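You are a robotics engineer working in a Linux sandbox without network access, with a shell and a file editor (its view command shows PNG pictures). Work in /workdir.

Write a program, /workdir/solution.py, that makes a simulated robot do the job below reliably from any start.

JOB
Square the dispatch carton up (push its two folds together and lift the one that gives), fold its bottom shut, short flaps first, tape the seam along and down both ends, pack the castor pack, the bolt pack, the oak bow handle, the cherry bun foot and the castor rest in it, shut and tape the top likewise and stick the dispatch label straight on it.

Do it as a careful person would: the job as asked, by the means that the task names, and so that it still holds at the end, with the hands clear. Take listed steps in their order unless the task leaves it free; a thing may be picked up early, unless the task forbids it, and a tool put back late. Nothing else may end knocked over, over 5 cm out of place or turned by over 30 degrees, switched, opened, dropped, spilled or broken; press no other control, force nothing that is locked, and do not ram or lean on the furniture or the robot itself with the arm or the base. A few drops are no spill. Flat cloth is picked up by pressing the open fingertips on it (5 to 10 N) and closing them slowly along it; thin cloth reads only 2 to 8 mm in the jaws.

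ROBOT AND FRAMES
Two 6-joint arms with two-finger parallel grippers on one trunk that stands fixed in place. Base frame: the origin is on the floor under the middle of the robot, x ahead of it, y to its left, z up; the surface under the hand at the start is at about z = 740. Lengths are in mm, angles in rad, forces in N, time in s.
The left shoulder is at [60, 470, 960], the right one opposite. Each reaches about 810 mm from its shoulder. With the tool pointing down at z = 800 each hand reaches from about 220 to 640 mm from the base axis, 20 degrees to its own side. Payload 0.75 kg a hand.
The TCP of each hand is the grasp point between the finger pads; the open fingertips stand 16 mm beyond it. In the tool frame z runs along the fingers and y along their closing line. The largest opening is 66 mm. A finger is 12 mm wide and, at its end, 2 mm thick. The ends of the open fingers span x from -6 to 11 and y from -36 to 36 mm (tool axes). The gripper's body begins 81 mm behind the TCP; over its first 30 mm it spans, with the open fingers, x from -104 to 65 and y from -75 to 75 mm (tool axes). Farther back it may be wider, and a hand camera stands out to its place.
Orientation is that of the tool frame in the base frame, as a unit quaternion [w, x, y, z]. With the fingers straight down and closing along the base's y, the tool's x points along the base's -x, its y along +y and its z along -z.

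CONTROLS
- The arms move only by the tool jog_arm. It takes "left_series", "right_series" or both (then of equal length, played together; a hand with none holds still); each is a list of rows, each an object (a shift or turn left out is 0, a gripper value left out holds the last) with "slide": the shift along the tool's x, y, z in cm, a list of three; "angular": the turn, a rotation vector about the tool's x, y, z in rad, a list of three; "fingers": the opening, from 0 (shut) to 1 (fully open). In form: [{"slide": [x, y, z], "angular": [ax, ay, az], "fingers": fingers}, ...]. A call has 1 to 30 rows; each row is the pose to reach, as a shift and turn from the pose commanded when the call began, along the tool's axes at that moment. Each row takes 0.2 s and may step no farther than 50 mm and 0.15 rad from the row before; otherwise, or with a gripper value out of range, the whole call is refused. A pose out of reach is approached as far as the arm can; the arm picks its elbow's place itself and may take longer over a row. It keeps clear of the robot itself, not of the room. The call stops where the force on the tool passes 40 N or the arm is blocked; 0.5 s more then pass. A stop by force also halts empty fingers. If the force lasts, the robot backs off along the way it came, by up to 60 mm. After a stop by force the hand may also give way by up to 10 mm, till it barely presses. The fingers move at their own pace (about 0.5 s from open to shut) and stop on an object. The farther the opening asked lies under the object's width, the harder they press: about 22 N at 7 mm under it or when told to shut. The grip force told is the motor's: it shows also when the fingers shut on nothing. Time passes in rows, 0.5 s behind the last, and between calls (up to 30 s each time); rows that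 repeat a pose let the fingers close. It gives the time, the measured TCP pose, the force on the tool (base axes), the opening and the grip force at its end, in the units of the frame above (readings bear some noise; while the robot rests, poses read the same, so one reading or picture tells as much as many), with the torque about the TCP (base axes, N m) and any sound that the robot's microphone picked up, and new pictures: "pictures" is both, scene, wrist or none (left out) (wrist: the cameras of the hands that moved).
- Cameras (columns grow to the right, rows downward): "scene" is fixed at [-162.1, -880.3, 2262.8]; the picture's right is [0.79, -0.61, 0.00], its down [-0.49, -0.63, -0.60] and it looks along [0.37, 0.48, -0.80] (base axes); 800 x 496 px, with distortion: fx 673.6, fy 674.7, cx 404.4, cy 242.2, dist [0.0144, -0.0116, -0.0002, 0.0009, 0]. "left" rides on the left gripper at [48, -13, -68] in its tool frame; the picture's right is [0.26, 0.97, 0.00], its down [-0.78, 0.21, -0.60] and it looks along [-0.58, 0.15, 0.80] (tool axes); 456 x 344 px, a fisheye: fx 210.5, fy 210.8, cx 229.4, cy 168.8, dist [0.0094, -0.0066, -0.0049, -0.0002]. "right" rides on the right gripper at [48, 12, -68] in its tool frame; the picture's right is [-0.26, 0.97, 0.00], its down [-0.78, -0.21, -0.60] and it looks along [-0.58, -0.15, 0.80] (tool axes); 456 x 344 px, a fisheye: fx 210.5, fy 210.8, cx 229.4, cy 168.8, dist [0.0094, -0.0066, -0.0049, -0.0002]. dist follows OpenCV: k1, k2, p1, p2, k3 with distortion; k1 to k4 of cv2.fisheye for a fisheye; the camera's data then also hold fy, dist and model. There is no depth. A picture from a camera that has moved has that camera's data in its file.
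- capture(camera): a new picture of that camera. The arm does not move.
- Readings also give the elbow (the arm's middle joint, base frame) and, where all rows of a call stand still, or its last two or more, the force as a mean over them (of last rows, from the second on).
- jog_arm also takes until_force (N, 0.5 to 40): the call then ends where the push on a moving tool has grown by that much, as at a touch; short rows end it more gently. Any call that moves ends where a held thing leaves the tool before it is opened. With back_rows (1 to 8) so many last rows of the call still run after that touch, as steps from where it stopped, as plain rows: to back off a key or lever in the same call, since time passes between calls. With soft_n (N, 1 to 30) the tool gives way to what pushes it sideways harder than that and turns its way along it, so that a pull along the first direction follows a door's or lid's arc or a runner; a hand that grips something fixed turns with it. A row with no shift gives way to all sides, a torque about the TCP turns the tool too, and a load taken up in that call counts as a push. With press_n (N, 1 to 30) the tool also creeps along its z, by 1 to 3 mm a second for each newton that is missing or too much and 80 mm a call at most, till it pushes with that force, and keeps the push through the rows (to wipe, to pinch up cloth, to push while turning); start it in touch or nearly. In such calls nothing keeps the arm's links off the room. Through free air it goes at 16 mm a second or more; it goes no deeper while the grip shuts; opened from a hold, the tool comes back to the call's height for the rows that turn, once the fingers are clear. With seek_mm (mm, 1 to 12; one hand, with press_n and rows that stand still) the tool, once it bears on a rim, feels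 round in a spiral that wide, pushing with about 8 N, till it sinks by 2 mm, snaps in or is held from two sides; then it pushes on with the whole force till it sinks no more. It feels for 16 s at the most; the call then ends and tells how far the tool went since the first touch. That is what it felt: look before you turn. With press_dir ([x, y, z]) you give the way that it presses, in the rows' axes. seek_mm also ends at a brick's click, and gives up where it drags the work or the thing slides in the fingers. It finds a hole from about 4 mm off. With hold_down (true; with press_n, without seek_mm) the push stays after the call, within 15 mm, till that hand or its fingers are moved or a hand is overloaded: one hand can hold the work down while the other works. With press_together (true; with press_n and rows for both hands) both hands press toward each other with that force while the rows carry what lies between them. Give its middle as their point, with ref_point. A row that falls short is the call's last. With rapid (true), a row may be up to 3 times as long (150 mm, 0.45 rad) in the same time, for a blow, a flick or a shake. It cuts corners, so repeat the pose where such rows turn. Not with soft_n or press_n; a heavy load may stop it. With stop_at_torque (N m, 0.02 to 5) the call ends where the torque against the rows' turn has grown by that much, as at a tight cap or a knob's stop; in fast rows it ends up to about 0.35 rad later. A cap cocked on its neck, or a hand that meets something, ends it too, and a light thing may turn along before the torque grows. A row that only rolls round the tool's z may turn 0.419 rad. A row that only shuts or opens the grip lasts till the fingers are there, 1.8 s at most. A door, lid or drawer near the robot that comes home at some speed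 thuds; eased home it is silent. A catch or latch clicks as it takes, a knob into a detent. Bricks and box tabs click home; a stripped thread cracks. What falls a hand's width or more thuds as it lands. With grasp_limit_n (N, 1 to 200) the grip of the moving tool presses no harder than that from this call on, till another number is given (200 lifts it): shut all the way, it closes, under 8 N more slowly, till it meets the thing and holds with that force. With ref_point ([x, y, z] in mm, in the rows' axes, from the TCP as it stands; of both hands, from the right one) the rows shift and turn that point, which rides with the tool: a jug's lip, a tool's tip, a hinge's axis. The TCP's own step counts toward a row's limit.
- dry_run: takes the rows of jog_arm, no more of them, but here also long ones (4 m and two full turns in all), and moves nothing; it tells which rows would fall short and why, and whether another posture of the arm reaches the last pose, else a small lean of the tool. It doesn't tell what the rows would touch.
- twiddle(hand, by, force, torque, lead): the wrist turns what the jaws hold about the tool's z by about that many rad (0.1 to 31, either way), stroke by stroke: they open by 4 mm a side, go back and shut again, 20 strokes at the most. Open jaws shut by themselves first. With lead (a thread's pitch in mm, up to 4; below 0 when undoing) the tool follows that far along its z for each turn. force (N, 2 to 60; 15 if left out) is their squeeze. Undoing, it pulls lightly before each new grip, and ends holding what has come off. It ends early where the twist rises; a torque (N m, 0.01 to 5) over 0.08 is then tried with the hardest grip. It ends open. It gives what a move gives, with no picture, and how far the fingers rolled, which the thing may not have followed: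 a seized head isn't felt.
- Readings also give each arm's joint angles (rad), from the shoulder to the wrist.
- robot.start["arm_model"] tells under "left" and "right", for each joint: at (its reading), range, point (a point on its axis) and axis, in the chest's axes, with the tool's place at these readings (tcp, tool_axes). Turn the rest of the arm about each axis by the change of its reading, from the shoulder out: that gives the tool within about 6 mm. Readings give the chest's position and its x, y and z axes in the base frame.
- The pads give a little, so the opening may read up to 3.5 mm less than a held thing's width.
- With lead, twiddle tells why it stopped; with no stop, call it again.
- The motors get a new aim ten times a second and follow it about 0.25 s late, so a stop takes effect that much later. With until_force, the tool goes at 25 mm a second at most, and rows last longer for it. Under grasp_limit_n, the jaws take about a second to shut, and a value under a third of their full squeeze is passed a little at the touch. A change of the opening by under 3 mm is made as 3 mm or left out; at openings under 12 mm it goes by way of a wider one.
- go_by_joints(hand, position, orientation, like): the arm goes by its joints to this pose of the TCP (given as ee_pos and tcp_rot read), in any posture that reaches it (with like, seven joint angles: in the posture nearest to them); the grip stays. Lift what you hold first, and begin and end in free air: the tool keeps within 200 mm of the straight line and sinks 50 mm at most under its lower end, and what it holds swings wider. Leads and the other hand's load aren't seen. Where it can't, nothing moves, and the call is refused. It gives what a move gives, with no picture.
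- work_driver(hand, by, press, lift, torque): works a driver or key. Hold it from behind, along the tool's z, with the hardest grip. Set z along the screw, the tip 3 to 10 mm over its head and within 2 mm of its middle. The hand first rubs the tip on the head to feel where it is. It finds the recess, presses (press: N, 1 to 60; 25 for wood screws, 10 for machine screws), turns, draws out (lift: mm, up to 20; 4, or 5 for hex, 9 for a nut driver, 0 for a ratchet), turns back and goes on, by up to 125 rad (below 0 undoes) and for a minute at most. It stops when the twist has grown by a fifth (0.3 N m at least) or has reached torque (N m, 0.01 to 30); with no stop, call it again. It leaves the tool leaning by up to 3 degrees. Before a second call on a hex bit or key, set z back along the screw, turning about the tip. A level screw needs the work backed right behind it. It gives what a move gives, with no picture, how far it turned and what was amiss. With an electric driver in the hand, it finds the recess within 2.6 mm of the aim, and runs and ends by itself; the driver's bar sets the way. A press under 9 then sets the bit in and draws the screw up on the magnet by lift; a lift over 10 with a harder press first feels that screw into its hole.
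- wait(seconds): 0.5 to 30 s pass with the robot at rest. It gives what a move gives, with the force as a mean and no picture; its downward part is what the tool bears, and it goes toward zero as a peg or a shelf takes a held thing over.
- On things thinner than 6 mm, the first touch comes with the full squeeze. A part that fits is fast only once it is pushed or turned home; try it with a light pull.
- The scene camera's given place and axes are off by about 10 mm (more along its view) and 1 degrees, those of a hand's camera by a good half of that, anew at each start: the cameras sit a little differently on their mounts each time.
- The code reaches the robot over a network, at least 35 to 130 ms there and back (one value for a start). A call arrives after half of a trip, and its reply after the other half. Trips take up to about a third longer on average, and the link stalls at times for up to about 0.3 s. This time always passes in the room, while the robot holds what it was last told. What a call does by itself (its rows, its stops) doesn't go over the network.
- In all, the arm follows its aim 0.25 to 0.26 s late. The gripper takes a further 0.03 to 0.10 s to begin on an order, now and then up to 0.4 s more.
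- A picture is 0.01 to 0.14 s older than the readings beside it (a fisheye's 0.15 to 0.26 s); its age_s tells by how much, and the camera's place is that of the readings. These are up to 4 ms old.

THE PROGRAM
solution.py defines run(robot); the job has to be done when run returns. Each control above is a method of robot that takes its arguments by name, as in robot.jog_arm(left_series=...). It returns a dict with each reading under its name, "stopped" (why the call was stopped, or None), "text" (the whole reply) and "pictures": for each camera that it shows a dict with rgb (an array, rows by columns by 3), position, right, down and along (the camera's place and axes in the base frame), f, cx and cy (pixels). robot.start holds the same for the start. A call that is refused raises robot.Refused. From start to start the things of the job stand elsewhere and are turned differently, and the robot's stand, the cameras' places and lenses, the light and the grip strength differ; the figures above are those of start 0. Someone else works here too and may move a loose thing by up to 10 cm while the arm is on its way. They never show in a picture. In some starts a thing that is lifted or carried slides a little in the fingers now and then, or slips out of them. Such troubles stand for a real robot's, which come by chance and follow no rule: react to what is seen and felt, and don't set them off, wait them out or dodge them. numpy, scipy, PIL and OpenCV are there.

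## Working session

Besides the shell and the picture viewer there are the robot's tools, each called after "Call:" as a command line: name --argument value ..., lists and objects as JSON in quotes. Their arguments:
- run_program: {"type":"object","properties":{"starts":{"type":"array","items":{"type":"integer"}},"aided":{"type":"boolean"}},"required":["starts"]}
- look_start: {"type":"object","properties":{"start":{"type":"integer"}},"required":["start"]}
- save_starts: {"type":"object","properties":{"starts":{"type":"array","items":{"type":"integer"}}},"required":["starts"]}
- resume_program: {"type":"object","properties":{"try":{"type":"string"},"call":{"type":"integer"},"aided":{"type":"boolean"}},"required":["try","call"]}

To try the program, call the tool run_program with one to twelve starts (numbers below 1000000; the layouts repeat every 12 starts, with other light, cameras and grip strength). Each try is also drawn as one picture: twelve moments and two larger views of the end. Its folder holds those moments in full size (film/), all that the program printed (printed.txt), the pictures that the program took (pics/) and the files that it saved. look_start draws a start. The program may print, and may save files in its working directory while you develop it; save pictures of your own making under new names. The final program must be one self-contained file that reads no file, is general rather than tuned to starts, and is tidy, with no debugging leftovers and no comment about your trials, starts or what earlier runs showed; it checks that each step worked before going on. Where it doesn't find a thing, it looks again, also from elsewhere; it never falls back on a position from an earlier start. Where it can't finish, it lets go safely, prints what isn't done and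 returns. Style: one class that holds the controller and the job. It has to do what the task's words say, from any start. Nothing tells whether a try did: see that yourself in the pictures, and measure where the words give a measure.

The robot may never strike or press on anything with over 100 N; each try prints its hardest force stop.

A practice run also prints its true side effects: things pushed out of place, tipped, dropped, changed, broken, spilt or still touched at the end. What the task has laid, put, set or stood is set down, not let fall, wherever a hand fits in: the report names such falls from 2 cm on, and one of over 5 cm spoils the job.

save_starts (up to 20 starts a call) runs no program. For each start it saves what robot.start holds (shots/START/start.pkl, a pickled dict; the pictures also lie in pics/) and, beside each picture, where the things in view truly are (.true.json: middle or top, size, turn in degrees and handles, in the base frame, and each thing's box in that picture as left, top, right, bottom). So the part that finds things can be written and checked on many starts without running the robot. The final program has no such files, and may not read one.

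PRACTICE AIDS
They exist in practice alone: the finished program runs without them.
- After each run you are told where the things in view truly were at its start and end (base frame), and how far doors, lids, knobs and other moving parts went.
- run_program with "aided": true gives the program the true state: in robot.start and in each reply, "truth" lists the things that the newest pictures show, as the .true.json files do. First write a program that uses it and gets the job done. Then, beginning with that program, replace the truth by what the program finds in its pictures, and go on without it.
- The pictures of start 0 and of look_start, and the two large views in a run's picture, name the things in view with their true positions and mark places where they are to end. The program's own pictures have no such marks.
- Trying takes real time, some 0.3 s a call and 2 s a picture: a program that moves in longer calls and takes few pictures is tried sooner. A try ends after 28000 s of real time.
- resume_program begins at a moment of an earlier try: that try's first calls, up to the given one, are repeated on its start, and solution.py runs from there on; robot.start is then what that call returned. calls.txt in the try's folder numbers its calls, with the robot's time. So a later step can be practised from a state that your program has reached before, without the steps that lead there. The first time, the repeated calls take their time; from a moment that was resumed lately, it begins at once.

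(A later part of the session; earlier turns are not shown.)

```bash
cd /workdir && cat dev/p6.py; dev/lg runs/085_start34 | sed -n '/castor rest pc/,$p' | cut -c1-240 | head -30;  dev/lg runs/085_start39 | sed -n '/castor rest pc/,$p' | cut -c1-240 | head -30; ls runs/085_start34 runs/085_start34/* | head -80
```

```text
    # ------------------------------------------------------------ packing

    def fit_item(self, cams, item, x, span):
        def model(x):
            return lying(item.shape, x)

        middle = vec(*x[:2], TABLE + item.size[2] / 2)
        cams = [cam for cam in cams if sample(cam["mask"], project(cam, middle[None]))[0] > 0.5] or cams
        x = search(cams, model, x, item.tint, span, [0] if item.round else range(0, 180, 12))
        x, share = fit(cams, model, x, item.tint, vec(20, 20, 0.1 if item.round else 20), (6, 3), 4)
        return x, share - 0.1 / len(cams) ** 2

    def spot_item(self, cams, item):
        """The place on the table that looks most like an item, and how well it fits."""
        spots = grid(np.arange(200, 800, 8), np.arange(-150, 620, 8), [TABLE + 25])
        spots = spots[[gap(spot[None], self.box, self.bulk) > 15 for spot in spots]]
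        ring, score = lathe((item.size[0] / 2 + 14, 0))[::2], 0
        for cam in cams:
            image = tinted(cam["rgb"], item.tint, 2)
            around = np.percentile(sample(image, project(cam, spots[:, None] + ring)), 65, axis=1)
            score = np.maximum(score, sample(image * cam["mask"], project(cam, spots)) - np.maximum(around, 0))
        found = [(None, 0)]
        while len(found) < 9 and score.max() > 22:
            peak = spots[score.argmax()]
            score[np.linalg.norm(spots - peak, axis=1) < 45] = 0
            found.append(self.fit_item(cams, item, np.r_[peak[:2], 0], item.size[0] / 2))
        self.cands = sorted(found, key=lambda f: -f[1])[:3]
        return max(found, key=lambda f: f[1])

    def survey(self, items):
        """Look over the table's left part till the first of these items is found."""
        cams = []
        for target, eye in (((430, 330), (390, 330, 1100)), ((600, 260), (500, 260, 1080)),
                            ((350, 250), (330, 300, 1060)), ((480, 450), (420, 430, 1080)),
                            ((620, 80), (500, 180, 1100)), ((250, 120), (280, 220, 1080))):
            cam, = self.peek(vec(*target, TABLE), {"left": vec(*eye)}, 18)
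            cams.append(dict(cam, mask=cam["mask"] * ~fill(cam, self.solids, 5)))
            if len(cams) < 2:
                continue
            for item in items:
                spot, share = self.spot_item(cams, item)
                self.spots[item.name] = spot if share > 0.62 - 0.03 * len(cams) else None
            if self.spots[items[0].name] is not None:
                return

    def best_grasp(self, item, spot):
        """How good the best grasp of an item is, its two poses above and round the item, and where
        the middle of the item's underside then lies in the tool."""
        high = 10 + min(12, item.size[2] / 3)
        others = [(self.spots[other.name], other.size * (0.5, 0.5, 1)) for other in ITEMS
                  if other is not item and self.spots.get(other.name) is not None]
        options = []
        for head in spot[2] + np.arange(0, 360, 20 if item.round else 180):
            for side in (0,) if item.round else (0, -12, 12):
                R = Rz(head) @ Rx(side) @ leaning(0, item.lean)
                p = vec(*spot[:2], TABLE + high) - 6 * R[:, 2]
                ways, hand = [(p - 75 * R[:, 2], R), (p, R)], p + HAND_OUTLINE @ R.T
                room = min([20, gap(hand, self.box, self.bulk), *(gap(hand, *other) for other in others)])
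                merit = self.posture("left", ways)[0]
                options.append((merit - abs(side) / 200 + (room - 20) / 100, merit > 0.03, ways))
        _, possible, ways = max(options, key=lambda option: option[0] + option[1])
        return possible, ways, 6 * Z - high * leaning(0, item.lean)[2]

    def pull_closer(self, item, spot, far):
        """Bring an item from the edge of the reach to where the hand can take it from above: a pack
        that lies crosswise is raked by its far edge, anything else is gripped."""
        h, out = "left", heading(spot[:2] - shoulder("left")[:2])
        askew = 0 if item.round else wrap(spot[2] - out, 180)
        rake = item.size[1] > 30 and abs(askew) > 50
        turn = wrap(askew + 90, 180) if rake else askew - np.clip(askew, -30, 30) * (item.size[1] < 30)
        ahead, back = Rz(out + turn) @ X, -far * Rz(out) @ X
        tip = vec(*spot[:2], TABLE + 12) + rake * (ahead * (item.size[1] / 2 + 4) + (item.size[2] - 12) * Z)
        for lean in range(12, 41, 2):
            R = Rz(out + turn) @ Rx(-min(10, lean - 12) * sind(turn)) @ leaning(0, lean)
            if self.posture(h, [at_tip(tip + 45 * Z, R), at_tip(tip, R)])[0] > 0.05:
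                break
        self.P('pull', item.name, rake, lean, turn, far)
        opening, push = (36, -4 * Z) if rake else (FULL_OPEN, None)
        self.swing({h: [at_tip(tip + 90 * Z - 25 * ahead, R, opening), at_tip(tip, R), at_tip(tip + back, R)]})
        self.move({h: [at_tip(tip + 45 * Z, R)]}, step=20)
        self.move({h: [at_tip(tip, R, opening, push)]}, step=12)
        if not rake:
            self.grip({h: 0}, 6, grasp_limit_n=GENTLE)
        self.move({h: [at_tip(tip + back, R, None, push)]}, step=12)
        self.grip({h: opening})
        self.move({h: [at_tip(tip + back + 90 * Z, R)]}, step=20)
        return spot + back

    def pick(self, item):
        """Take an item from the table."""
        h, spot = "left", self.spots[item.name]
        for _ in range(5):
            possible, ways, _ = self.best_grasp(item, spot)
            if not possible:
                home = unit(shoulder(h) * (1, 1, 0) - spot * (1, 1, 0))
                far = next((far for far in range(10, 200, 10) if self.best_grasp(item, spot + far * home)[0]), 150)
                spot = self.pull_closer(item, spot, far + 15)
                continue
            self.swing({h: [(*ways[0], FULL_OPEN), ways[1]]}, hold=1)
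            before = spot
            spot, share = self.fit_item([self.sight(h)], item, spot, 36)
            if share < 0.45:
                raise Trouble(f"the {item.name} is not where it was")
            possible, (above, (p, R)), sole = self.best_grasp(item, spot)
            if possible and norm(spot[:2] - before[:2]) < 15 and norm(rotvec(R @ self.goal[h][1].T)) < 1:
                break
        else:
            raise Trouble(f"the {item.name} is out of reach")
        self.move({h: [above, (p, R)]}, step=15)
        if self.pose(h)[0][2] > p[2] + 8:
            raise Trouble(f"a finger came down on the {item.name}")
        self.grip({h: 0}, 6, grasp_limit_n=GENTLE)
        self.P('   grip %.1f' % self.width(h), self.now['left_finger_force'], self.pose(h)[0] - p)
        if abs(self.width(h) - item.grip) > 7:
            self.grip({h: FULL_OPEN})
            raise Trouble(f"the {item.name} was not gripped properly")
        self.carried[h] = sole + grid([-55, 55], [-25, 25], [0])
        self.move({h: [(p + 60 * Z, R)]}, step=15)

    def stow(self, item):
        """Set the held item down in the carton."""
        h, (along, across, base), half = "left", item.place, item.size[1] / 2
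        sole = self.carried[h].mean(0)
        rail = vec(0, 0, -96) - sole
        tilt = min(range(36), key=lambda t: abs(norm(rail) * sind(t) + half * (1 - cosd(t)) - abs(across)))

        def way(k, up, opening=0):
            R = Rx(k * tilt * np.sign(across)) @ leaning(180, 24 + k * (item.lean - 24))
            bottom = vec(k * along, -(R @ rail)[1], FLOOR + base + half * sind(tilt) + up)
            return self.finger(bottom + R @ (TIP * Z - sole), R, opening)

        over = self.rim + FLAP + 20 - base
        p, R = self.goal[h][:2]
        home = shoulder(h)[:2] - p[:2]
        self.move({h: [(vec(*(p[:2] + unit(home) * max(0, norm(home) - 480)), way(0, over)[0][2]), R)]}, step=25)
        if not self.fit_box([self.sight("right")]):
            self.find_box()
        self.swing({h: [way(0, over), way(1, 0)]})
        self.move({h: [way(1, 95 - base)]}, step=15)
        self.make_up(h)
        self.move({h: [way(1, 20), way(1, -3)]}, step=10)
        self.P('   down', self.pose(h)[0] - self.goal[h][0])
        if self.width(h) < item.grip - 8:
            raise Trouble(f"the {item.name} has slipped out")
        opening = min(FULL_OPEN, self.width(h) + 12)
        self.grip({h: opening})
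        self.forget_load(h)
        self.move({h: [way(1, 50, opening), way(1, 95 - base, opening), way(0, over, opening)]}, step=15)
        self.trim[h] = np.zeros(6)
        self.P(self.n, item.name, IT(self))

    def pack_first(self, items):
        """Pack the first of the items that are left; one that slips out over the carton is in it."""
        h, item, inside = "left", items[0], False
        for attempt in range(6):
            try:
                if not self.holds(h):
                    if attempt or self.spots.get(item.name) is None:
                        self.survey(items)
                    if self.spots[item.name] is None:
                        break
                    self.pick(item)
                self.stow(item)
                inside = True
                break
            except Trouble as trouble:
                self.P('  !!', trouble)
                inside = gap(self.tip(h)[None], self.box, self.bulk + 100 * Z) < 0
                self.draw_back()
                if self.width(h) < item.grip - 8:
                    self.forget_load(h)
                self.find_box()
        if not inside or self.holds(h):
            raise Trouble(f"the {item.name} could not be packed")
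        self.spots[item.name] = None

    def pack(self):
        self.bring_to(MIDDLE)
        for k in range(len(ITEMS)):
            self.pack_first(ITEMS[k:])
        self.grip({"left": FULL_OPEN}, 1, grasp_limit_n=200)
        self.find_box()
263 castor rest pc [0, -62, 24] y0 t0 | pb [-9, 1, 21] y-1 t3 | ho [10, 60, 22] y1 t0 | fc [-1, -1, 54] y32 t3 | rc [66, 1, 17] y27 t0
 fit 267 [400.4 -16.3 92.1 1.6] q0.86 err [1.4 -8.3 0.1] [-0.3 0.2 -0.4] [0.7 0.2 0.6]
[267] pack t=548.1 C[486, -7, 792] y-88 t90 a=91.7 
[270] 140 depth -38 t=565.6 C[486, -7, 792] y-88 t90 a=91.7 lt=136 rt=148 
 fit 274 [400.5 -16.2 92 1.7] q0.77 err [2 -7.7 0 ] [-1.7 -0.1 -1.2] [-0.1 0.4 0.4]
[274] fold_short_flaps t=572.4 C[485, -8, 792] y-88 t90 a=91.7 lt=81 rt=88 
 fit 283 [417.4 -85.5 136.2 1.6] q0.79 err [0.4 -7.5 -0.8] [-2.3 -0.1 0.9] [1.2 0.5 0.2]
[283] shift t=593.6 C[478, -16, 792] y-43 t90 a=91.7 lt=81 rt=88 
 >> 291 stopped in row 2 (left hand): the arm was blocked; the commanded pose is now the measured one
 !! g a move ended early: stopped in row 2 (left hand): the arm was blocked; the commanded pose is now the measured one
 >> 295 heard: thud, thud
 fit 297 [382.1 -137.7 133.9 1.6] q0.57 err [-0.4 -7.2 -0.1] [-0.3 -0.8 0 ] [0.2 0.6 -0 ]
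 fit 297 [382.2 -137.6 133.7 1.6] q0.72 err [-0.3 -7.1 -0.3] [-0.6 -0.9 0.1] [0.7 0.1 0.3]
 >> 299 left hand out of reach, approached as far as the arm can: row 2 (row 2: the arm would meet the robot's body; short by 3.0 mm and 0.0 rad)
 !! g a move ended early: the arm fell short
 fit 305 [381.4 -137.4 133.4 1.6] q0.75 err [-1.1 -6.9 -0.6] [-1.5 -0.6 0.5] [1.5 0.5 0.3]
 >> 307 left hand out of reach, approached as far as the arm can: row 2 (row 2: the arm would meet the robot's body; short by 4.0 mm and 0.0 rad)
 !! g a move ended early: the arm fell short
 fit 313 [381.3 -137.3 133.7 1.6] q0.76 err [-1.2 -6.8 -0.3] [-1 -0.3 0.2] [1 0.2 -0 ]
 >> 315 left hand out of reach, approached as far as the arm can: row 2 (row 2: the arm would meet the robot's body; short by 3.0 mm and 0.0 rad)
 !! g a move ended early: the arm fell short
 !! g a move ended early: the arm fell short
 fit 324 [381.6 -136.9 133.5 1.6] q0.76 err [-0.9 -6.4 -0.5] [-1.7 -0.8 0.5] [1.5 0.4 0.2]
 >> 326 left hand out of reach, approached as far as the arm can: row 2 (row 2: the arm would meet the robot's body; short by 3.0 mm and 0.0 rad)
 !! g a move ended early: the arm fell short
 fit 332 [381.2 -138 133.5 1.6] q0.76 err [-1.3 -7.5 -0.5] [-1.4 -0.4 0.4] [1.8 0.4 0.1]
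 >> 334 left hand out of reach, approached as far as the arm can: row 2 (row 2: the arm would meet the robot's body; short by 4.0 mm and 0.0 rad)
 !! g a move ended early: the arm fell short
 fit 340 [381.3 -137.6 133.7 1.6] q0.76 err [-1.2 -7.1 -0.3] [-1.2 0.1 0.3] [1.3 0.2 -0.1]
 >> 342 left hand out of reach, approached as far as the arm can: row 2 (row 2: the arm would meet the robot's body; short by 3.0 mm and 0.0 rad)
250 castor rest pc [-1, -62, 24] y0 t0 | pb [-8, 3, 21] y-1 t3 | ho [7, 64, 22] y-1 t0 | fc [-4, 3, 54] y-54 t3 | rc [60, 5, 17] y46 t0
 fit 254 [406.4 -16.9 89.9 -1.9] q0.83 err [-1.1 -3.4 -0.1] [-0.1 2 -0.4] [-0.5 -1.5 0.7]
[254] pack t=499.0 C[494, -11, 792] y-90 t90 a=88.5 
[257] 140 depth -37 t=516.3 C[494, -11, 792] y-90 t90 a=88.5 lt=136 rt=148 
 fit 261 [407.1 -16.5 89.6 -1.9] q0.72 err [-0.4 -3 -0.4] [0.5 0.8 0.2] [-0.9 -1.4 0.4]
[261] fold_short_flaps t=522.9 C[494, -11, 792] y-90 t90 a=88.5 lt=81 rt=89 
 fit 270 [418.6 -86.3 138.1 -1.4] q0.84 err [-0.9 -3.8 0.1] [-0.7 1 0.2] [0 -0.4 -0.5]
[270] shift t=543.4 C[476, -17, 792] y-42 t90 a=88.5 lt=81 rt=88 
[279] flat 15 t=557.1 C[493, -30, 792] y-46 t90 a=91 ft=33 lt=84 rt=89 
[286] flat -12 t=566.7 C[539, 14, 792] y-46 t90 a=91 ft=57 lt=98 rt=88 
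 !! g a long flap did not come down flat
 fit 292 [475.8 -47.7 133.8 1.2] q0.44 err [0.3 -2.7 -0.2] [0.5 -0.3 0 ] [-3.8 -8.6 -4.5]
 fit 292 [477.2 -47 134.4 1.6] q0.44 err [1.7 -2 0.4] [0.6 -0.1 -0 ] [-4.7 -9.2 -4.7]
 fit 295 [477.5 -47.9 134.3 0.8] q0.44 err [2 -2.9 0.3] [0.5 0.3 -0.3] [-4.3 -5.1 -0.3]
 fit 295 [477.4 -47.9 134.3 0.9] q0.56 err [1.9 -2.9 0.3] [0.5 0.3 -0.3] [-4.2 -5.3 -1.9]
 !! g the right hand cannot reach [593 -176 885]
 fit 301 [476.2 -47.5 134 0.8] q0.65 err [0.7 -2.5 0 ] [0.5 0.6 -0.1] [-1.1 -1.3 -0.6]
 !! g the right hand cannot reach [591 -176 885]
 fit 307 [475.9 -47.8 133.9 0.9] q0.69 err [0.4 -2.8 -0.1] [0.5 0.4 -0 ] [-1.1 -1.1 -0.3]
 !! g the right hand cannot reach [591 -176 885]
 !! g the right hand cannot reach [591 -176 885]
 fit 316 [476.4 -48.2 133.7 0.8] q0.70 err [0.9 -3.2 -0.3] [0.7 0.4 0.4] [-1.3 -0.7 0.1]
 !! g the right hand cannot reach [591 -177 885]
 fit 322 [475.8 -47.9 133.7 0.8] q0.66 err [0.3 -2.9 -0.3] [0.3 1 0.4] [-1.2 -1.2 -0 ]
 !! g the right hand cannot reach [590 -177 885]
 fit 328 [475.8 -47.8 133.8 0.8] q0.71 err [0.3 -2.8 -0.2] [0.3 0.2 0.2] [-1.1 -0.8 -0.1]
 !! g the right hand cannot reach [590 -177 885]
 !! g the right hand cannot reach [590 -177 885]
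Traceback run:1822 shut:1748 insist:746 g:1968 fold_long_flaps:1246 bring_to:1193 insist:746 g:1968 shift:1183 carry:1136 swing:686 Trouble('the right hand cannot reach [590 -177 885]')
real 886 s, sim 622 s
runs/085_start34/calls.txt
runs/085_start34/film.png
runs/085_start34/log.txt
runs/085_start34/printed.txt
runs/085_start34/rec.pkl
runs/085_start34/solution.py

runs/085_start34:
calls.txt
film
film.png
log.txt
pics
printed.txt
rec.pkl
snaps
solution.py
views

runs/085_start34/film:
00_0s.png
01_28s.png
02_59s.png
03_96s.png
04_132s.png
05_175s.png
06_230s.png
07_286s.png
08_358s.png
09_455s.png
10_599s.png
11_725s.png

runs/085_start34/pics:
000_left.json
000_left.png
000_right.json
000_right.png
000_scene.json
000_scene.png
005_left.json
005_left.png
006_right.json
006_right.png
008_left.json
008_left.png
009_right.json
009_right.png
012_left.json
012_left.png
013_right.json
013_right.png
015_left.json
015_left.png
016_right.json
016_right.png
019_left.json
019_left.png
020_right.json
020_right.png
022_left.json
022_left.png
023_right.json
023_right.png
026_left.json
026_left.png
027_right.json
027_right.png
030_right.json
030_right.png
032_left.json
032_left.png
033_right.json
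033_right.png
061_left.json
061_left.png
062_right.json
062_right.png
075_left.json
075_left.png
```

```bash
cd /workdir && for r in runs/076_start* runs/081_start* runs/085_start*; do echo "== $r"; dev/lg $r | grep -E "castor rest pc|depth|fold_short_flaps t" | cut -c1-200 | tail -3; done; cat dev/e0.py | head -60; grep -n "ITEMS" -A12 dev/p0.py | head -50
```

```text
== runs/076_start18
248 castor rest pc [0, -60, 24] y-2 t0 | pb [-7, 5, 21] y-4 t3 | ho [1, 54, 15] y-5 t90 | fc [5, 0, 54] y-47 t3 | rc [67, 1, 17] y1 t0
[254] 140 depth -42 t=499.0 C[493, -20, 792] y-91 t90 lt=147 rt=147 
[258] fold_short_flaps t=505.6 C[492, -20, 792] y-91 t90 lt=88 rt=88 
== runs/076_start21
271 castor rest pc [4, -60, 24] y1 t0 | pb [-5, 2, 21] y-5 t3 | ho [7, 58, 22] y-2 t0 | fc [1, -2, 54] y-50 t3 | rc [68, 1, 17] y-75 t0
[277] 140 depth -42 t=547.5 C[494, -12, 792] y-89 t90 lt=147 rt=148 
[281] fold_short_flaps t=554.2 C[494, -12, 792] y-90 t90 lt=88 rt=88 
== runs/076_start22
256 castor rest pc [2, -63, 24] y0 t0 | pb [-9, 3, 21] y-1 t3 | ho [-1, 57, 15] y4 t90 | fc [0, 1, 54] y31 t3 | rc [63, -3, 17] y28 t0
[262] 140 depth -43 t=517.6 C[485, -10, 792] y-89 t90 a=91.3 lt=147 rt=148 
[266] fold_short_flaps t=524.2 C[484, -10, 792] y-89 t90 a=91.3 lt=88 rt=88 
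== runs/076_start23
[63] 140 depth -43 t=135.3 C[305, -9, 876] y-89 t90 a=87.6 lbo=148 rbo=147 
[67] fold_short_flaps t=141.6 C[306, -9, 876] y-89 t90 a=87.7 lbo=92 rbo=93 
== runs/076_start25
262 castor rest pc [3, -63, 24] y-0 t0 | pb [-8, -2, 21] y-0 t3 | ho [4, 57, 22] y1 t0 | fc [2, -3, 54] y-70 t3 | rc [66, -4, 17] y69 t0
[268] 140 depth -43 t=533.8 C[484, -17, 792] y-90 t90 a=91.3 lt=147 rt=148 
[272] fold_short_flaps t=540.4 C[483, -18, 792] y-91 t90 a=91.3 lt=88 rt=88 
== runs/076_start27
242 castor rest pc [10, -62, 23] y0 t3 | pb [-6, 2, 21] y0 t3 | ho [6, 60, 22] y2 t0 | fc [1, 2, 54] y-55 t3 | rc [65, 4, 17] y69 t0
[248] 140 depth -44 t=489.6 C[488, -14, 792] y-89 t90 a=91.9 lt=147 rt=148 
[252] fold_short_flaps t=496.2 C[488, -14, 792] y-89 t90 a=91.9 lt=88 rt=88 
== runs/076_start28
[63] 140 depth -43 t=139.4 C[307, -8, 876] y-87 t90 a=87.4 lbo=148 rbo=147 
[67] fold_short_flaps t=145.7 C[307, -9, 876] y-87 t90 a=87.7 lbo=94 rbo=94 
== runs/076_start29
248 castor rest pc [-2, -60, 24] y-1 t0 | pb [-7, 0, 21] y-2 t3 | ho [2, 57, 22] y-1 t0 | fc [4, -1, 54] y-67 t3 | rc [66, -2, 17] y-48 t0
[254] 140 depth -43 t=525.8 C[485, -12, 792] y-89 t90 a=91.8 lt=147 rt=148 
[258] fold_short_flaps t=532.7 C[484, -13, 792] y-89 t90 a=91.8 lt=88 rt=89 
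== runs/081_start14
248 castor rest pc [1, -55, 24] y-3 t0 | pb [-9, 7, 21] y-3 t3 | ho [15, 63, 21] y-2 t3 | fc [-1, 6, 54] y-12 t3 | rc [66, 4, 17] y-20 t0
[254] 140 depth -37 t=507.1 C[492, -17, 792] y-89 t90 a=91.4 lt=135 rt=147 
[258] fold_short_flaps t=513.7 C[490, -17, 792] y-89 t90 a=91.4 lt=81 rt=88 
== runs/081_start23
[63] 140 depth -43 t=136.4 C[306, -9, 876] y-88 t90 a=87.5 lbo=148 rbo=147 
[67] fold_short_flaps t=142.6 C[306, -9, 876] y-88 t90 a=87.7 lbo=88 rbo=88 
== runs/081_start28
243 castor rest pc [3, -57, 24] y-5 t0 | pb [-11, 5, 21] y-1 t3 | ho [-1, 48, 15] y-2 t90 | fc [0, -1, 54] y-81 t3 | rc [67, -2, 17] y85 t0
[249] 140 depth -41 t=503.7 C[501, -11, 792] y-89 t90 a=91 lt=147 rt=147 
[253] fold_short_flaps t=510.3 C[500, -11, 792] y-89 t90 a=91 lt=88 rt=88 
== runs/081_start30
271 castor rest pc [-1, -61, 24] y-3 t0 | pb [-8, 3, 21] y-1 t3 | ho [0, 54, 15] y1 t90 | fc [7, 0, 54] y-47 t3 | rc [66, 2, 17] y2 t0
[277] 140 depth -42 t=546.5 C[495, -24, 792] y-91 t90 a=90.6 lt=147 rt=147 
[281] fold_short_flaps t=553.1 C[494, -23, 792] y-91 t90 a=90.6 lt=88 rt=88 
== runs/081_start31
[63] 140 depth -43 t=138.0 C[301, -13, 876] y-88 t90 a=87.8 lbo=148 rbo=148 
[67] fold_short_flaps t=144.2 C[301, -13, 876] y-88 t90 a=87.8 lbo=89 rbo=88 
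== runs/081_start32
323 castor rest pc [0, -60, 24] y-2 t0 | pb [-7, 2, 21] y-2 t3 | ho [5, 59, 22] y-1 t0 | fc [2, -2, 54] y22 t3 | rc [65, -3, 17] y-28 t0
[329] 140 depth -43 t=625.7 C[481, -13, 792] y-89 t90 a=91.1 lt=147 rt=147 
[333] fold_short_flaps t=632.3 C[480, -13, 792] y-89 t90 a=91.1 lt=88 rt=88 
== runs/085_start23
256 castor rest pc [8, -60, 23] y-4 t3 | pb [-9, 5, 21] y-1 t3 | ho [1, 60, 22] y0 t0 | fc [0, 0, 54] y9 t3 | rc [60, 3, 17] y-6 t0
[263] 140 depth -42 t=533.7 C[494, -15, 792] y-91 t90 lt=147 rt=147 
[267] fold_short_flaps t=540.4 C[494, -15, 792] y-91 t90 lt=88 rt=88 
== runs/085_start24
304 castor rest pc [3, -59, 24] y-3 t0 | pb [-4, 5, 21] y0 t3 | ho [2, 58, 22] y-1 t0 | fc [6, -1, 54] y27 t3 | rc [63, 2, 17] y63 t0
[311] 140 depth -42 t=603.7 C[488, -14, 792] y-91 t90 lt=147 rt=147 
[315] fold_short_flaps t=610.2 C[487, -14, 792] y-90 t90 lt=88 rt=88 
== runs/085_start26
249 castor rest pc [5, -58, 24] y-6 t0 | pb [-3, 9, 20] y-2 t3 | ho [-2, 68, 22] y-1 t0 | fc [1, 6, 54] y-10 t3 | rc [64, 6, 17] y-20 t0
[256] 140 depth -41 t=521.3 C[490, -12, 792] y-90 t90 lt=147 rt=147 
[260] fold_short_flaps t=528.0 C[488, -12, 792] y-90 t90 lt=88 rt=88 
== runs/085_start31
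249 castor rest pc [1, -62, 24] y0 t0 | pb [-5, 1, 21] y0 t3 | ho [0, 60, 22] y0 t0 | fc [1, -1, 54] y-89 t3 | rc [63, -1, 17] y30 t0
[256] 140 depth -43 t=514.1 C[487, -11, 792] y-90 t90 a=88.8 lt=147 rt=148 
[260] fold_short_flaps t=520.9 C[486, -12, 792] y-90 t90 a=88.8 lt=88 rt=88 
== runs/085_start33
274 castor rest pc [-1, -60, 24] y-5 t0 | pb [-5, 3, 20] y-3 t3 | ho [5, 53, 22] y-1 t0 | fc [1, -1, 54] y-51 t3 | rc [67, -2, 17] y-52 t0
[281] 140 depth -41 t=578.4 C[493, -11, 792] y-88 t90 a=91.1 lt=147 rt=147 
[285] fold_short_flaps t=585.1 C[492, -12, 792] y-89 t90 a=91.1 lt=88 rt=88 
== runs/085_start34
263 castor rest pc [0, -62, 24] y0 t0 | pb [-9, 1, 21] y-1 t3 | ho [10, 60, 22] y1 t0 | fc [-1, -1, 54] y32 t3 | rc [66, 1, 17] y27 t0
[270] 140 depth -38 t=565.6 C[486, -7, 792] y-88 t90 a=91.7 lt=136 rt=148 
[274] fold_short_flaps t=572.4 C[485, -8, 792] y-88 t90 a=91.7 lt=81 rt=88 
== runs/085_start35
256 castor rest pc [3, -62, 24] y-1 t0 | pb [-8, 5, 21] y-1 t3 | ho [4, 61, 22] y-1 t0 | fc [0, 1, 54] y9 t3 | rc [66, -1, 17] y-8 t0
[263] 140 depth -42 t=531.6 C[492, -13, 792] y-91 t90 a=88.3 lt=147 rt=147 
[267] fold_short_flaps t=538.2 C[492, -13, 792] y-91 t90 a=88.3 lt=88 rt=88 
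== runs/085_start39
250 castor rest pc [-1, -62, 24] y0 t0 | pb [-8, 3, 21] y-1 t3 | ho [7, 64, 22] y-1 t0 | fc [-4, 3, 54] y-54 t3 | rc [60, 5, 17] y46 t0
[257] 140 depth -37 t=516.3 C[494, -11, 792] y-90 t90 a=88.5 lt=136 rt=148 
[261] fold_short_flaps t=522.9 C[494, -11, 792] y-90 t90 a=88.5 lt=81 rt=89 

    def init_job(self): pass
    def showgun(s,tag): G(s,tag,False)
    def showfit(s,cams,model,best):
        if s.mock: return
        s.P('   fit',s.n,best[0],'q%.2f'%best[1],'err',best[0][:3]-s.truebox() if 'carton' in s.T() and any(k+' wall' in s.T() for k in('left','right','back')) else None,*[fit([c],model,best[0],TAN,vec(30,30,10,.1))[0][:3]-best[0][:3] for c in cams if len(cams)>1])
def see(s,tag):
    s.call('capture',camera='scene'); s.show(tag)
def G(s,tag,pic=True):
    h='right'
    if s.roll is None: s.roll=180
    if pic: s.call('capture',camera='scene')
    g=s.truth.get('red tape gun',dict(centre=(0,0,0),handles=[(1,1,1)])); p,R=s.pose(h); c=R.T@(vec(*g['centre'])-p); k=R.T@(vec(*g['handles'][0])-p)
    tb=s.tb
    d=c-k; u=unit(d*vec(1,0,1)); tw=np.degrees(np.arctan2(-d[1],norm(d[[0,2]])))-10.8
    ut=u*cosd(tw)-Y*sind(tw); vt=-Y*cosd(tw)-u*sind(tw); rt=k+236*ut-33*vt
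    s.snap(); B=Rz(-s.box[2]); m=B@(p+R@s.gun[0]-vec(*s.box[:2],TABLE+s.rim)) if hasattr(s,'gun') else ''
    s.P(s.n,tag,'g%.0f tw%.1f'%(np.degrees(np.arctan2(u[0],u[2])),tw),'true',(Rz(-tb[2])@(vec(*g['handles'][0])+R@(rt-k)-vec(*tb[:2],TABLE+s.rim))).round(),'model',np.round(m) if len(m) else '','F',B@s.force(h))
    if s.mock: u=vec(sind(67),0,cosd(67)); rt=180*u+33*Y
    return rt, np.column_stack([u,-Y,np.cross(u,-Y)])
def IT(s):
    try: b=s.truebox()
    except Exception: return 'no box'
    S=Rz(b[2]); return ' | '.join(f"{n.split()[-1][0]+n[0]} {(S.T@(vec(*t['centre'])-vec(*b[:2],TABLE))).round().astype(int).tolist()} y{wrap(t['yaw']-b[2],180):.0f} t{t['tilt']}" for n,t in s.T().items() if n in [i.name for i in ITEMS] and norm(vec(*t['centre'][:2])-s.box[:2])<150)
def LB(s,tag,pic=True):
    if pic: s.call('capture',camera='scene')
    t=s.T().get('label'); b=s.tb; B=Rz(-s.box[2]); o=vec(*s.box[:2],TABLE+s.rim)
    s.P(s.n,tag,*[f'{h[0]} {(B@(s.tip(h)-o)).round()} F{(B@s.force(h)).round()}' for h in HANDS],'label',t and ((Rz(-b[2])@(vec(*t['centre'])-vec(*b[:2],TABLE+s.rim))).round(),round(wrap(t['yaw']+90-b[2],180)),t['tilt']))
365:ITEMS = (Item("castor pack", [block(85, 45, 34)], (-0.7, 1.4, -0.7), 44, (0, -60, 0)),
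366-         Item("bolt pack", [block(75, 48, 30)], (-1, 0, 1), 47, (-6, 2, 0)),
367-         Item("oak bow handle", [block(110, 14, 12) + 18 * Z, *(block(16, 16, 18) + s * X for s in (-40, 40))],
368-              TAN, 14, (0, 56, 0)),
369-         Item("cherry bun foot", [lathe((20, 0), (27, 10), (27, 20), (22, 38))], (1.3, -2, 0.7), 53, (0, 0, 30)),
370-         Item("castor rest", [lathe((25, 0), (24, 19))], (0.25, 0.25, 0), 48, (68, 0, 0), -15))
371-FLOOR, GENTLE = 7.5, 8              # the carton's inner floor, and a grip that lets nothing shoot out
372-
373-# The tape gun about the place where it is gripped: ahead, toward the roll's side, and across.
374-GUN = [lathe((53.8, -22), (53.8, 28.5)) + vec(75, 26, 0), block(127, 19, 34) + vec(-49.5, 0, -17)]
375-HUB, ROLLER, HANDLE = lathe((38, 20), (38, 21)) + vec(78, 28, 0), vec(180, -33, 0), 22.0
376-STOCK = np.vstack([grid([-60, 15 - a], [b - 10, 10 - b], [c - 17, 17 - c]) for a, b, c in 5 - 5 * np.eye(3)])
377-GUN_GRIP = vec(0, 6, 56, 0)         # as gun_in_tool takes it
```

```bash
cd /workdir && ls runs/085_start34/snaps runs/085_start39/snaps | tr '\n' ' '; echo; dev/lg runs/085_start34 | sed -n '/turn_over/,/castor rest pc/p' | cut -c1-220 | head -70; cat dev/zdev.py | head -150; tail -5 runs/076_start18/printed.txt
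```

```text
runs/085_start34/snaps: 100.pkl 102.pkl 104.pkl 106.pkl 107.pkl 108.pkl 109.pkl 110.pkl 111.pkl 113.pkl 114.pkl 115.pkl 116.pkl 117.pkl 118.pkl 119.pkl 12.pkl 120.pkl 121.pkl 122.pkl 123.pkl 124.pkl 125.pkl 126.pkl 127.pkl 128.pkl 129.pkl 130.pkl 131.pkl 132.pkl 133.pkl 134.pkl 135.pkl 136.pkl 137.pkl 138.pkl 139.pkl 140.pkl 141.pkl 142.pkl 143.pkl 144.pkl 145.pkl 146.pkl 147.pkl 148.pkl 15.pkl 151.pkl 154.pkl 155.pkl 156.pkl 157.pkl 158.pkl 159.pkl 160.pkl 161.pkl 162.pkl 164.pkl 165.pkl 166.pkl 167.pkl 169.pkl 170.pkl 171.pkl 172.pkl 174.pkl 175.pkl 176.pkl 177.pkl 178.pkl 179.pkl 18.pkl 180.pkl 182.pkl 184.pkl 185.pkl 187.pkl 189.pkl 191.pkl 192.pkl 193.pkl 194.pkl 196.pkl 197.pkl 198.pkl 199.pkl 200.pkl 201.pkl 203.pkl 204.pkl 205.pkl 206.pkl 208.pkl 209.pkl 21.pkl 210.pkl 211.pkl 212.pkl 213.pkl 215.pkl 216.pkl 217.pkl 218.pkl 221.pkl 224.pkl 226.pkl 228.pkl 230.pkl 231.pkl 232.pkl 233.pkl 235.pkl 236.pkl 237.pkl 238.pkl 239.pkl 24.pkl 240.pkl 242.pkl 243.pkl 244.pkl 245.pkl 247.pkl 248.pkl 249.pkl 250.pkl 251.pkl 252.pkl 254.pkl 255.pkl 256.pkl 257.pkl 259.pkl 26.pkl 260.pkl 261.pkl 262.pkl 263.pkl 264.pkl 265.pkl 267.pkl 268.pkl 269.pkl 270.pkl 271.pkl 272.pkl 274.pkl 275.pkl 276.pkl 277.pkl 278.pkl 279.pkl 280.pkl 281.pkl 283.pkl 284.pkl 285.pkl 286.pkl 287.pkl 288.pkl 289.pkl 29.pkl 290.pkl 292.pkl 295.pkl 298.pkl 3.pkl 30.pkl 300.pkl 303.pkl 306.pkl 308.pkl 31.pkl 311.pkl 314.pkl 316.pkl 319.pkl 32.pkl 322.pkl 325.pkl 327.pkl 33.pkl 330.pkl 333.pkl 335.pkl 338.pkl 34.pkl 341.pkl 343.pkl 346.pkl 349.pkl 35.pkl 352.pkl 353.pkl 36.pkl 37.pkl 38.pkl 39.pkl 40.pkl 41.pkl 42.pkl 43.pkl 44.pkl 46.pkl 47.pkl 49.pkl 50.pkl 51.pkl 52.pkl 54.pkl 55.pkl 56.pkl 58.pkl 6.pkl 60.pkl 61.pkl 62.pkl 63.pkl 64.pkl 65.pkl 67.pkl 69.pkl 70.pkl 71.pkl 72.pkl 73.pkl 74.pkl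 76.pkl 78.pkl 79.pkl 80.pkl 81.pkl 82.pkl 83.pkl 84.pkl 85.pkl 86.pkl 87.pkl 88.pkl 89.pkl 9.pkl 90.pkl 91.pkl 92.pkl 93.pkl 94.pkl 96.pkl 97.pkl 99.pkl  runs/085_start39/snaps: 100.pkl 102.pkl 104.pkl 106.pkl 107.pkl 108.pkl 109.pkl 110.pkl 111.pkl 113.pkl 114.pkl 115.pkl 116.pkl 117.pkl 118.pkl 119.pkl 12.pkl 120.pkl 121.pkl 122.pkl 123.pkl 124.pkl 125.pkl 126.pkl 127.pkl 128.pkl 129.pkl 130.pkl 131.pkl 132.pkl 133.pkl 134.pkl 135.pkl 136.pkl 137.pkl 138.pkl 139.pkl 140.pkl 141.pkl 142.pkl 143.pkl 144.pkl 145.pkl 146.pkl 147.pkl 148.pkl 149.pkl 15.pkl 150.pkl 153.pkl 156.pkl 157.pkl 158.pkl 159.pkl 160.pkl 161.pkl 162.pkl 163.pkl 164.pkl 166.pkl 167.pkl 168.pkl 169.pkl 171.pkl 172.pkl 173.pkl 174.pkl 176.pkl 177.pkl 178.pkl 179.pkl 18.pkl 180.pkl 181.pkl 182.pkl 184.pkl 186.pkl 187.pkl 189.pkl 191.pkl 193.pkl 194.pkl 195.pkl 196.pkl 198.pkl 199.pkl 200.pkl 201.pkl 202.pkl 203.pkl 205.pkl 206.pkl 207.pkl 208.pkl 21.pkl 210.pkl 211.pkl 212.pkl 213.pkl 214.pkl 215.pkl 217.pkl 218.pkl 219.pkl 220.pkl 222.pkl 223.pkl 224.pkl 225.pkl 226.pkl 227.pkl 229.pkl 230.pkl 231.pkl 232.pkl 234.pkl 235.pkl 236.pkl 237.pkl 238.pkl 239.pkl 24.pkl 241.pkl 242.pkl 243.pkl 244.pkl 246.pkl 247.pkl 248.pkl 249.pkl 250.pkl 251.pkl 252.pkl 254.pkl 255.pkl 256.pkl 257.pkl 258.pkl 259.pkl 26.pkl 261.pkl 262.pkl 263.pkl 264.pkl 265.pkl 266.pkl 267.pkl 268.pkl 270.pkl 271.pkl 272.pkl 273.pkl 274.pkl 275.pkl 276.pkl 277.pkl 278.pkl 279.pkl 280.pkl 281.pkl 282.pkl 283.pkl 284.pkl 285.pkl 286.pkl 287.pkl 29.pkl 290.pkl 293.pkl 296.pkl 299.pkl 3.pkl 30.pkl 302.pkl 305.pkl 308.pkl 31.pkl 311.pkl 314.pkl 317.pkl 32.pkl 320.pkl 323.pkl 326.pkl 329.pkl 33.pkl 332.pkl 335.pkl 338.pkl 339.pkl 34.pkl 35.pkl 36.pkl 37.pkl 38.pkl 39.pkl 40.pkl 41.pkl 42.pkl 43.pkl 44.pkl 46.pkl 47.pkl 49.pkl 50.pkl 51.pkl 52.pkl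 54.pkl 55.pkl 56.pkl 58.pkl 6.pkl 60.pkl 61.pkl 62.pkl 63.pkl 64.pkl 65.pkl 67.pkl 69.pkl 70.pkl 71.pkl 72.pkl 73.pkl 74.pkl 76.pkl 78.pkl 79.pkl 80.pkl 81.pkl 82.pkl 83.pkl 84.pkl 85.pkl 86.pkl 87.pkl 88.pkl 89.pkl 9.pkl 90.pkl 91.pkl 92.pkl 93.pkl 94.pkl 96.pkl 97.pkl 99.pkl 

import pickle, os, sys, traceback, time
np.set_printoptions(precision=1, suppress=True, linewidth=200)
GUNS={k:(t['centre'][0]-38,t['centre'][1]-18,t['yaw']) for k,t in pickle.load(open('/workdir/dev/guns.pkl','rb')).items()}
class Dev(CartonJob):
    mock=property(lambda s:type(s.robot).__name__=='Mock')
    def T(s): return {k:t for k,t in s.truth.items() if t['t']==s.now['t']}
    def ang(s):
        T=s.T(); return next((T[k]['now'] if k!='back wall' else 180-T[k]['now'] for k in('left wall','right wall','back wall') if k in T),-1)
    def __init__(s,robot):
        s.n=0; s.f=open('log.txt','w'); s.rec=[]; s.quiet=False; s.vn=0; s.robot=robot; s.now=dict(robot.start); s.truth={}
        if s.now['t']>0:
            sn=[pickle.load(open(f,'rb')) for f in open('/workdir/dev/resume.txt').read().split()[-6:][::-1]]
            d=lambda x:abs(x[0]['t']-s.now['t'])+sum(norm(vec(*x[0][h+'_ee_pos'])-s.now[h+'_ee_pos']) for h in HANDS)
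            sn=min(sn,key=d); s.contact={h:np.zeros(3) for h in HANDS}; s.rack=0.; s.spots={}; s.heard=[]; s.flaws=[]; s.__dict__.update({k:v for k,v in sn[1].items() if k not in('rim','bulk')}); s.P('resumed',s.n,round(d(sn),1))
        else: super().__init__(robot)
        s.upd(robot.start)
    def upd(s,r):
        for t in r.get('truth') or []:
            k=t['name'].replace('dispatch ','').replace('carton ',''); o=s.truth.get(k)
            if o and 'now' not in t and k!='inside' and s.now['t']-o['t']<9 and norm(vec(*t['centre'])-o['centre'])>12 and min(norm(s.pose(h)[0]-c) for h in HANDS for c in (t['centre'],o['centre']))>(260 if k=='carton' else 110) and not(k in[i.name for i in ITEMS] and norm(vec(*t['centre'][:2])-s.box[:2])<150): s.P('  MOVED',s.n,k,o['centre'],t['centre'])
            s.truth[k]=dict(t,t=s.now['t'])
    def joints(s,h): return s.plan[h] if s.mock and h in s.plan else super().joints(h)
    def fit_box(s,*a,**k):
        if s.mock: s.former=None; return True
        return super().fit_box(*a,**k)
    def bare_spots(s):
        r=super().bare_spots(); return 0 if s.mock else r
    def measure_gun(s,*a,**k):
        if not s.mock: return super().measure_gun(*a,**k)
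        p,R=s.pose('right'); return s.on_box(p+R@s.gun[0])
    def measure_label(s): return (0,0) if s.mock else super().measure_label()
    def label_skew(s):
        try: return super().label_skew()
        except Trouble:
            if s.mock: return 0
            raise
    def let_go(s):
        s.P('Traceback',*[f'{f.name}:{f.lineno}' for f in traceback.extract_tb(sys.exc_info()[2])],repr(sys.exc_info()[1])); super().let_go()
    def pick(s,item):
        s.item=item.grip; super().pick(item)
    def fit_item(s,cams,item,x,*a):
        if not s.mock:
            r=super().fit_item(cams,item,x,*a); t=s.T().get(item.name)
            if t and r[1]>.55 and len(cams)==1: s.P('   item',s.n,item.name[:8],r[0],'q%.2f'%r[1],'err',r[0][:2]-t['centre'][:2],'%.1f'%wrap(r[0][2]-t['yaw'],180))
            return r
        t=s.truth[item.name]; return s.__dict__.get('pulled',{}).get(item.name,vec(*t['centre'][:2],t['yaw'])),1
    def locate(s,cams,model,x,*a):
        if not s.mock: return super().locate(cams,model,x,*a)
        if model is gun_solids: return vec(*GUNS.get(s.layout,(450,-360,0))),1
        if model is flat_solids: return x,1
        t=s.truth['label']; return vec(*t['centre'][:2],t['yaw']+90),1
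    layout=property(lambda s:s.robot.layout)
    def calibrate(s):
        if not s.mock:
            f=super().calibrate(); s.P('cal',f,*[np.degrees(x) for x in s.offset.values()]); return f
        b=s.truth['front bottom flap']; a=wrap(heading(b['axis'])-90,180); return vec(*(vec(*b['centre'])+Rz(a)@X*94)[:2],a)
    @property
    def tb(s):
        try: s._tb=s.truebox()
        except Exception: pass
        return s.__dict__.get('_tb',s.box)
    def pull_closer(s,item,spot,far):
        r=super().pull_closer(item,spot,far); s.__dict__.setdefault('pulled',{})[item.name]=r; return r
    def width(s,h): return max(super().width(h),22 if h=='right' else s.__dict__.get('item',0)) if s.mock else super().width(h)
    def truebox(s):
        if s.mock: return s.box
        T=s.T(); c=vec(*T['carton']['centre'][:2]); a=Rz(T['carton']['yaw'])@X; hd=s.box[2]+wrap(heading(a)-s.box[2],180); n=(Rz(hd)@Y)[:2]
        w=[vec(*T[k]['centre'][:2]) for k in('left wall','right wall','back wall') if k in T]
        n=n*np.sign((w[0]-c)@n); m=c+87*n
        if 'back wall' in T: m=(c+T['back wall']['centre'][:2])/2
        return vec(*(m+s.gauge),hd)
    gauge=vec(0,0)
    def snap(s):
        if s.mock: return
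        d={k:v for k,v in s.__dict__.items() if k not in('robot','f','rec','now') and not callable(v)}
        os.makedirs('snaps',exist_ok=True); pickle.dump(({k:v for k,v in s.now.items() if k!='pictures'},d),open('snaps/%d.pkl'%s.n,'wb'))
    def P(s,*a): print(*a,file=s.f,flush=True)
    def call(s,name,**a):
        r=super().call(name,**a); s.n+=1; s.upd(r); s.rec.append({k:v for k,v in r.items() if k!='pictures'})
        extra=[l for l in r['text'].split('\n') if l and not l.startswith(('left_','right_','t:','chest')) and 'joints allow' not in l and 'stops so far' not in l]
        if extra and name!='capture': s.P('  >>',s.n,' | '.join(extra)[:150])
        return r
    def as_view(s,h,pic):
        v=super().as_view(h,pic); v['truth']={k:t for k,t in s.truth.items() if t['t']==s.now['t']}; v['n']=s.n
        os.makedirs('views',exist_ok=True); pickle.dump((v,s.offset,s.mount),open('views/%03d_%s.pkl'%(s.n,h[0]),'wb'))
        return v
    def tr(s):
        T={k:t for k,t in s.truth.items() if t['t']==s.now['t']}; o=''
        if 'carton' in T: c=T['carton']; o+=f"C{c['centre']} y{c['yaw']} t{c['tilt']} "
        o+='a=%.1f '%s.ang()
        for k,t in sorted(T.items()):
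            if 'now' in t and 'wall' not in k and abs(t['now'])>2: o+=''.join(w[0]+(w[1] if w in('back','bottom') else '') for w in k.split()[:2])+f"={t['now']:.0f} "
        return o.replace('.0','')
    def show(s,tag='',hs=()):
        o=f'[{s.n}] {tag} t={s.now["t"]:.1f} '+s.tr()
        for h in hs:
            h={'l':'left','r':'right'}[h[0]]
            p,R=s.pose(h); c,C=s.goal[h][:2]
            o+=f'\n    {h[0]} p={p} e={p-c} re={np.degrees(rotvec(R@C.T))} F={s.force(h)} g={s.width(h)}'
        s.P(o); s.snap()
    def play(s,*a,**k):
        super().play(*a,**k); ok=True
        if s.mock: s.P('  mock',s.n,*[f'{h[0]}:{np.degrees(s.plan[h]).round().astype(int).tolist()} m{np.degrees(joint_margin(s.plan[h])):.0f}' for h in a[0]])
        if ok: s.rec[-1]['cmd']=dict(s.sent)
        s.snap()
        return ok
def logged(name):
    f=getattr(Dev,name)
    def g(s,*a,**k):
        r=f(s,*a,**k); s.show(name); return r
    setattr(Dev,name,g)
for name in 'square_up tumble shift fold_short_flaps fold_long_flaps seal pack label'.split(): logged(name)
def run(robot):
    s=Dev(robot); t=time.time()
    try: exp(s)
    except Exception: s.P('Traceback',*[f'{f.name}:{f.lineno}' for f in traceback.extract_tb(sys.exc_info()[2])],repr(sys.exc_info()[1]))
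    s.P('real %.0f s, sim %.0f s'%(time.time()-t,s.now['t'])); pickle.dump(s.rec,open('rec.pkl','wb'))
The carton is packed, taped and labelled.
```

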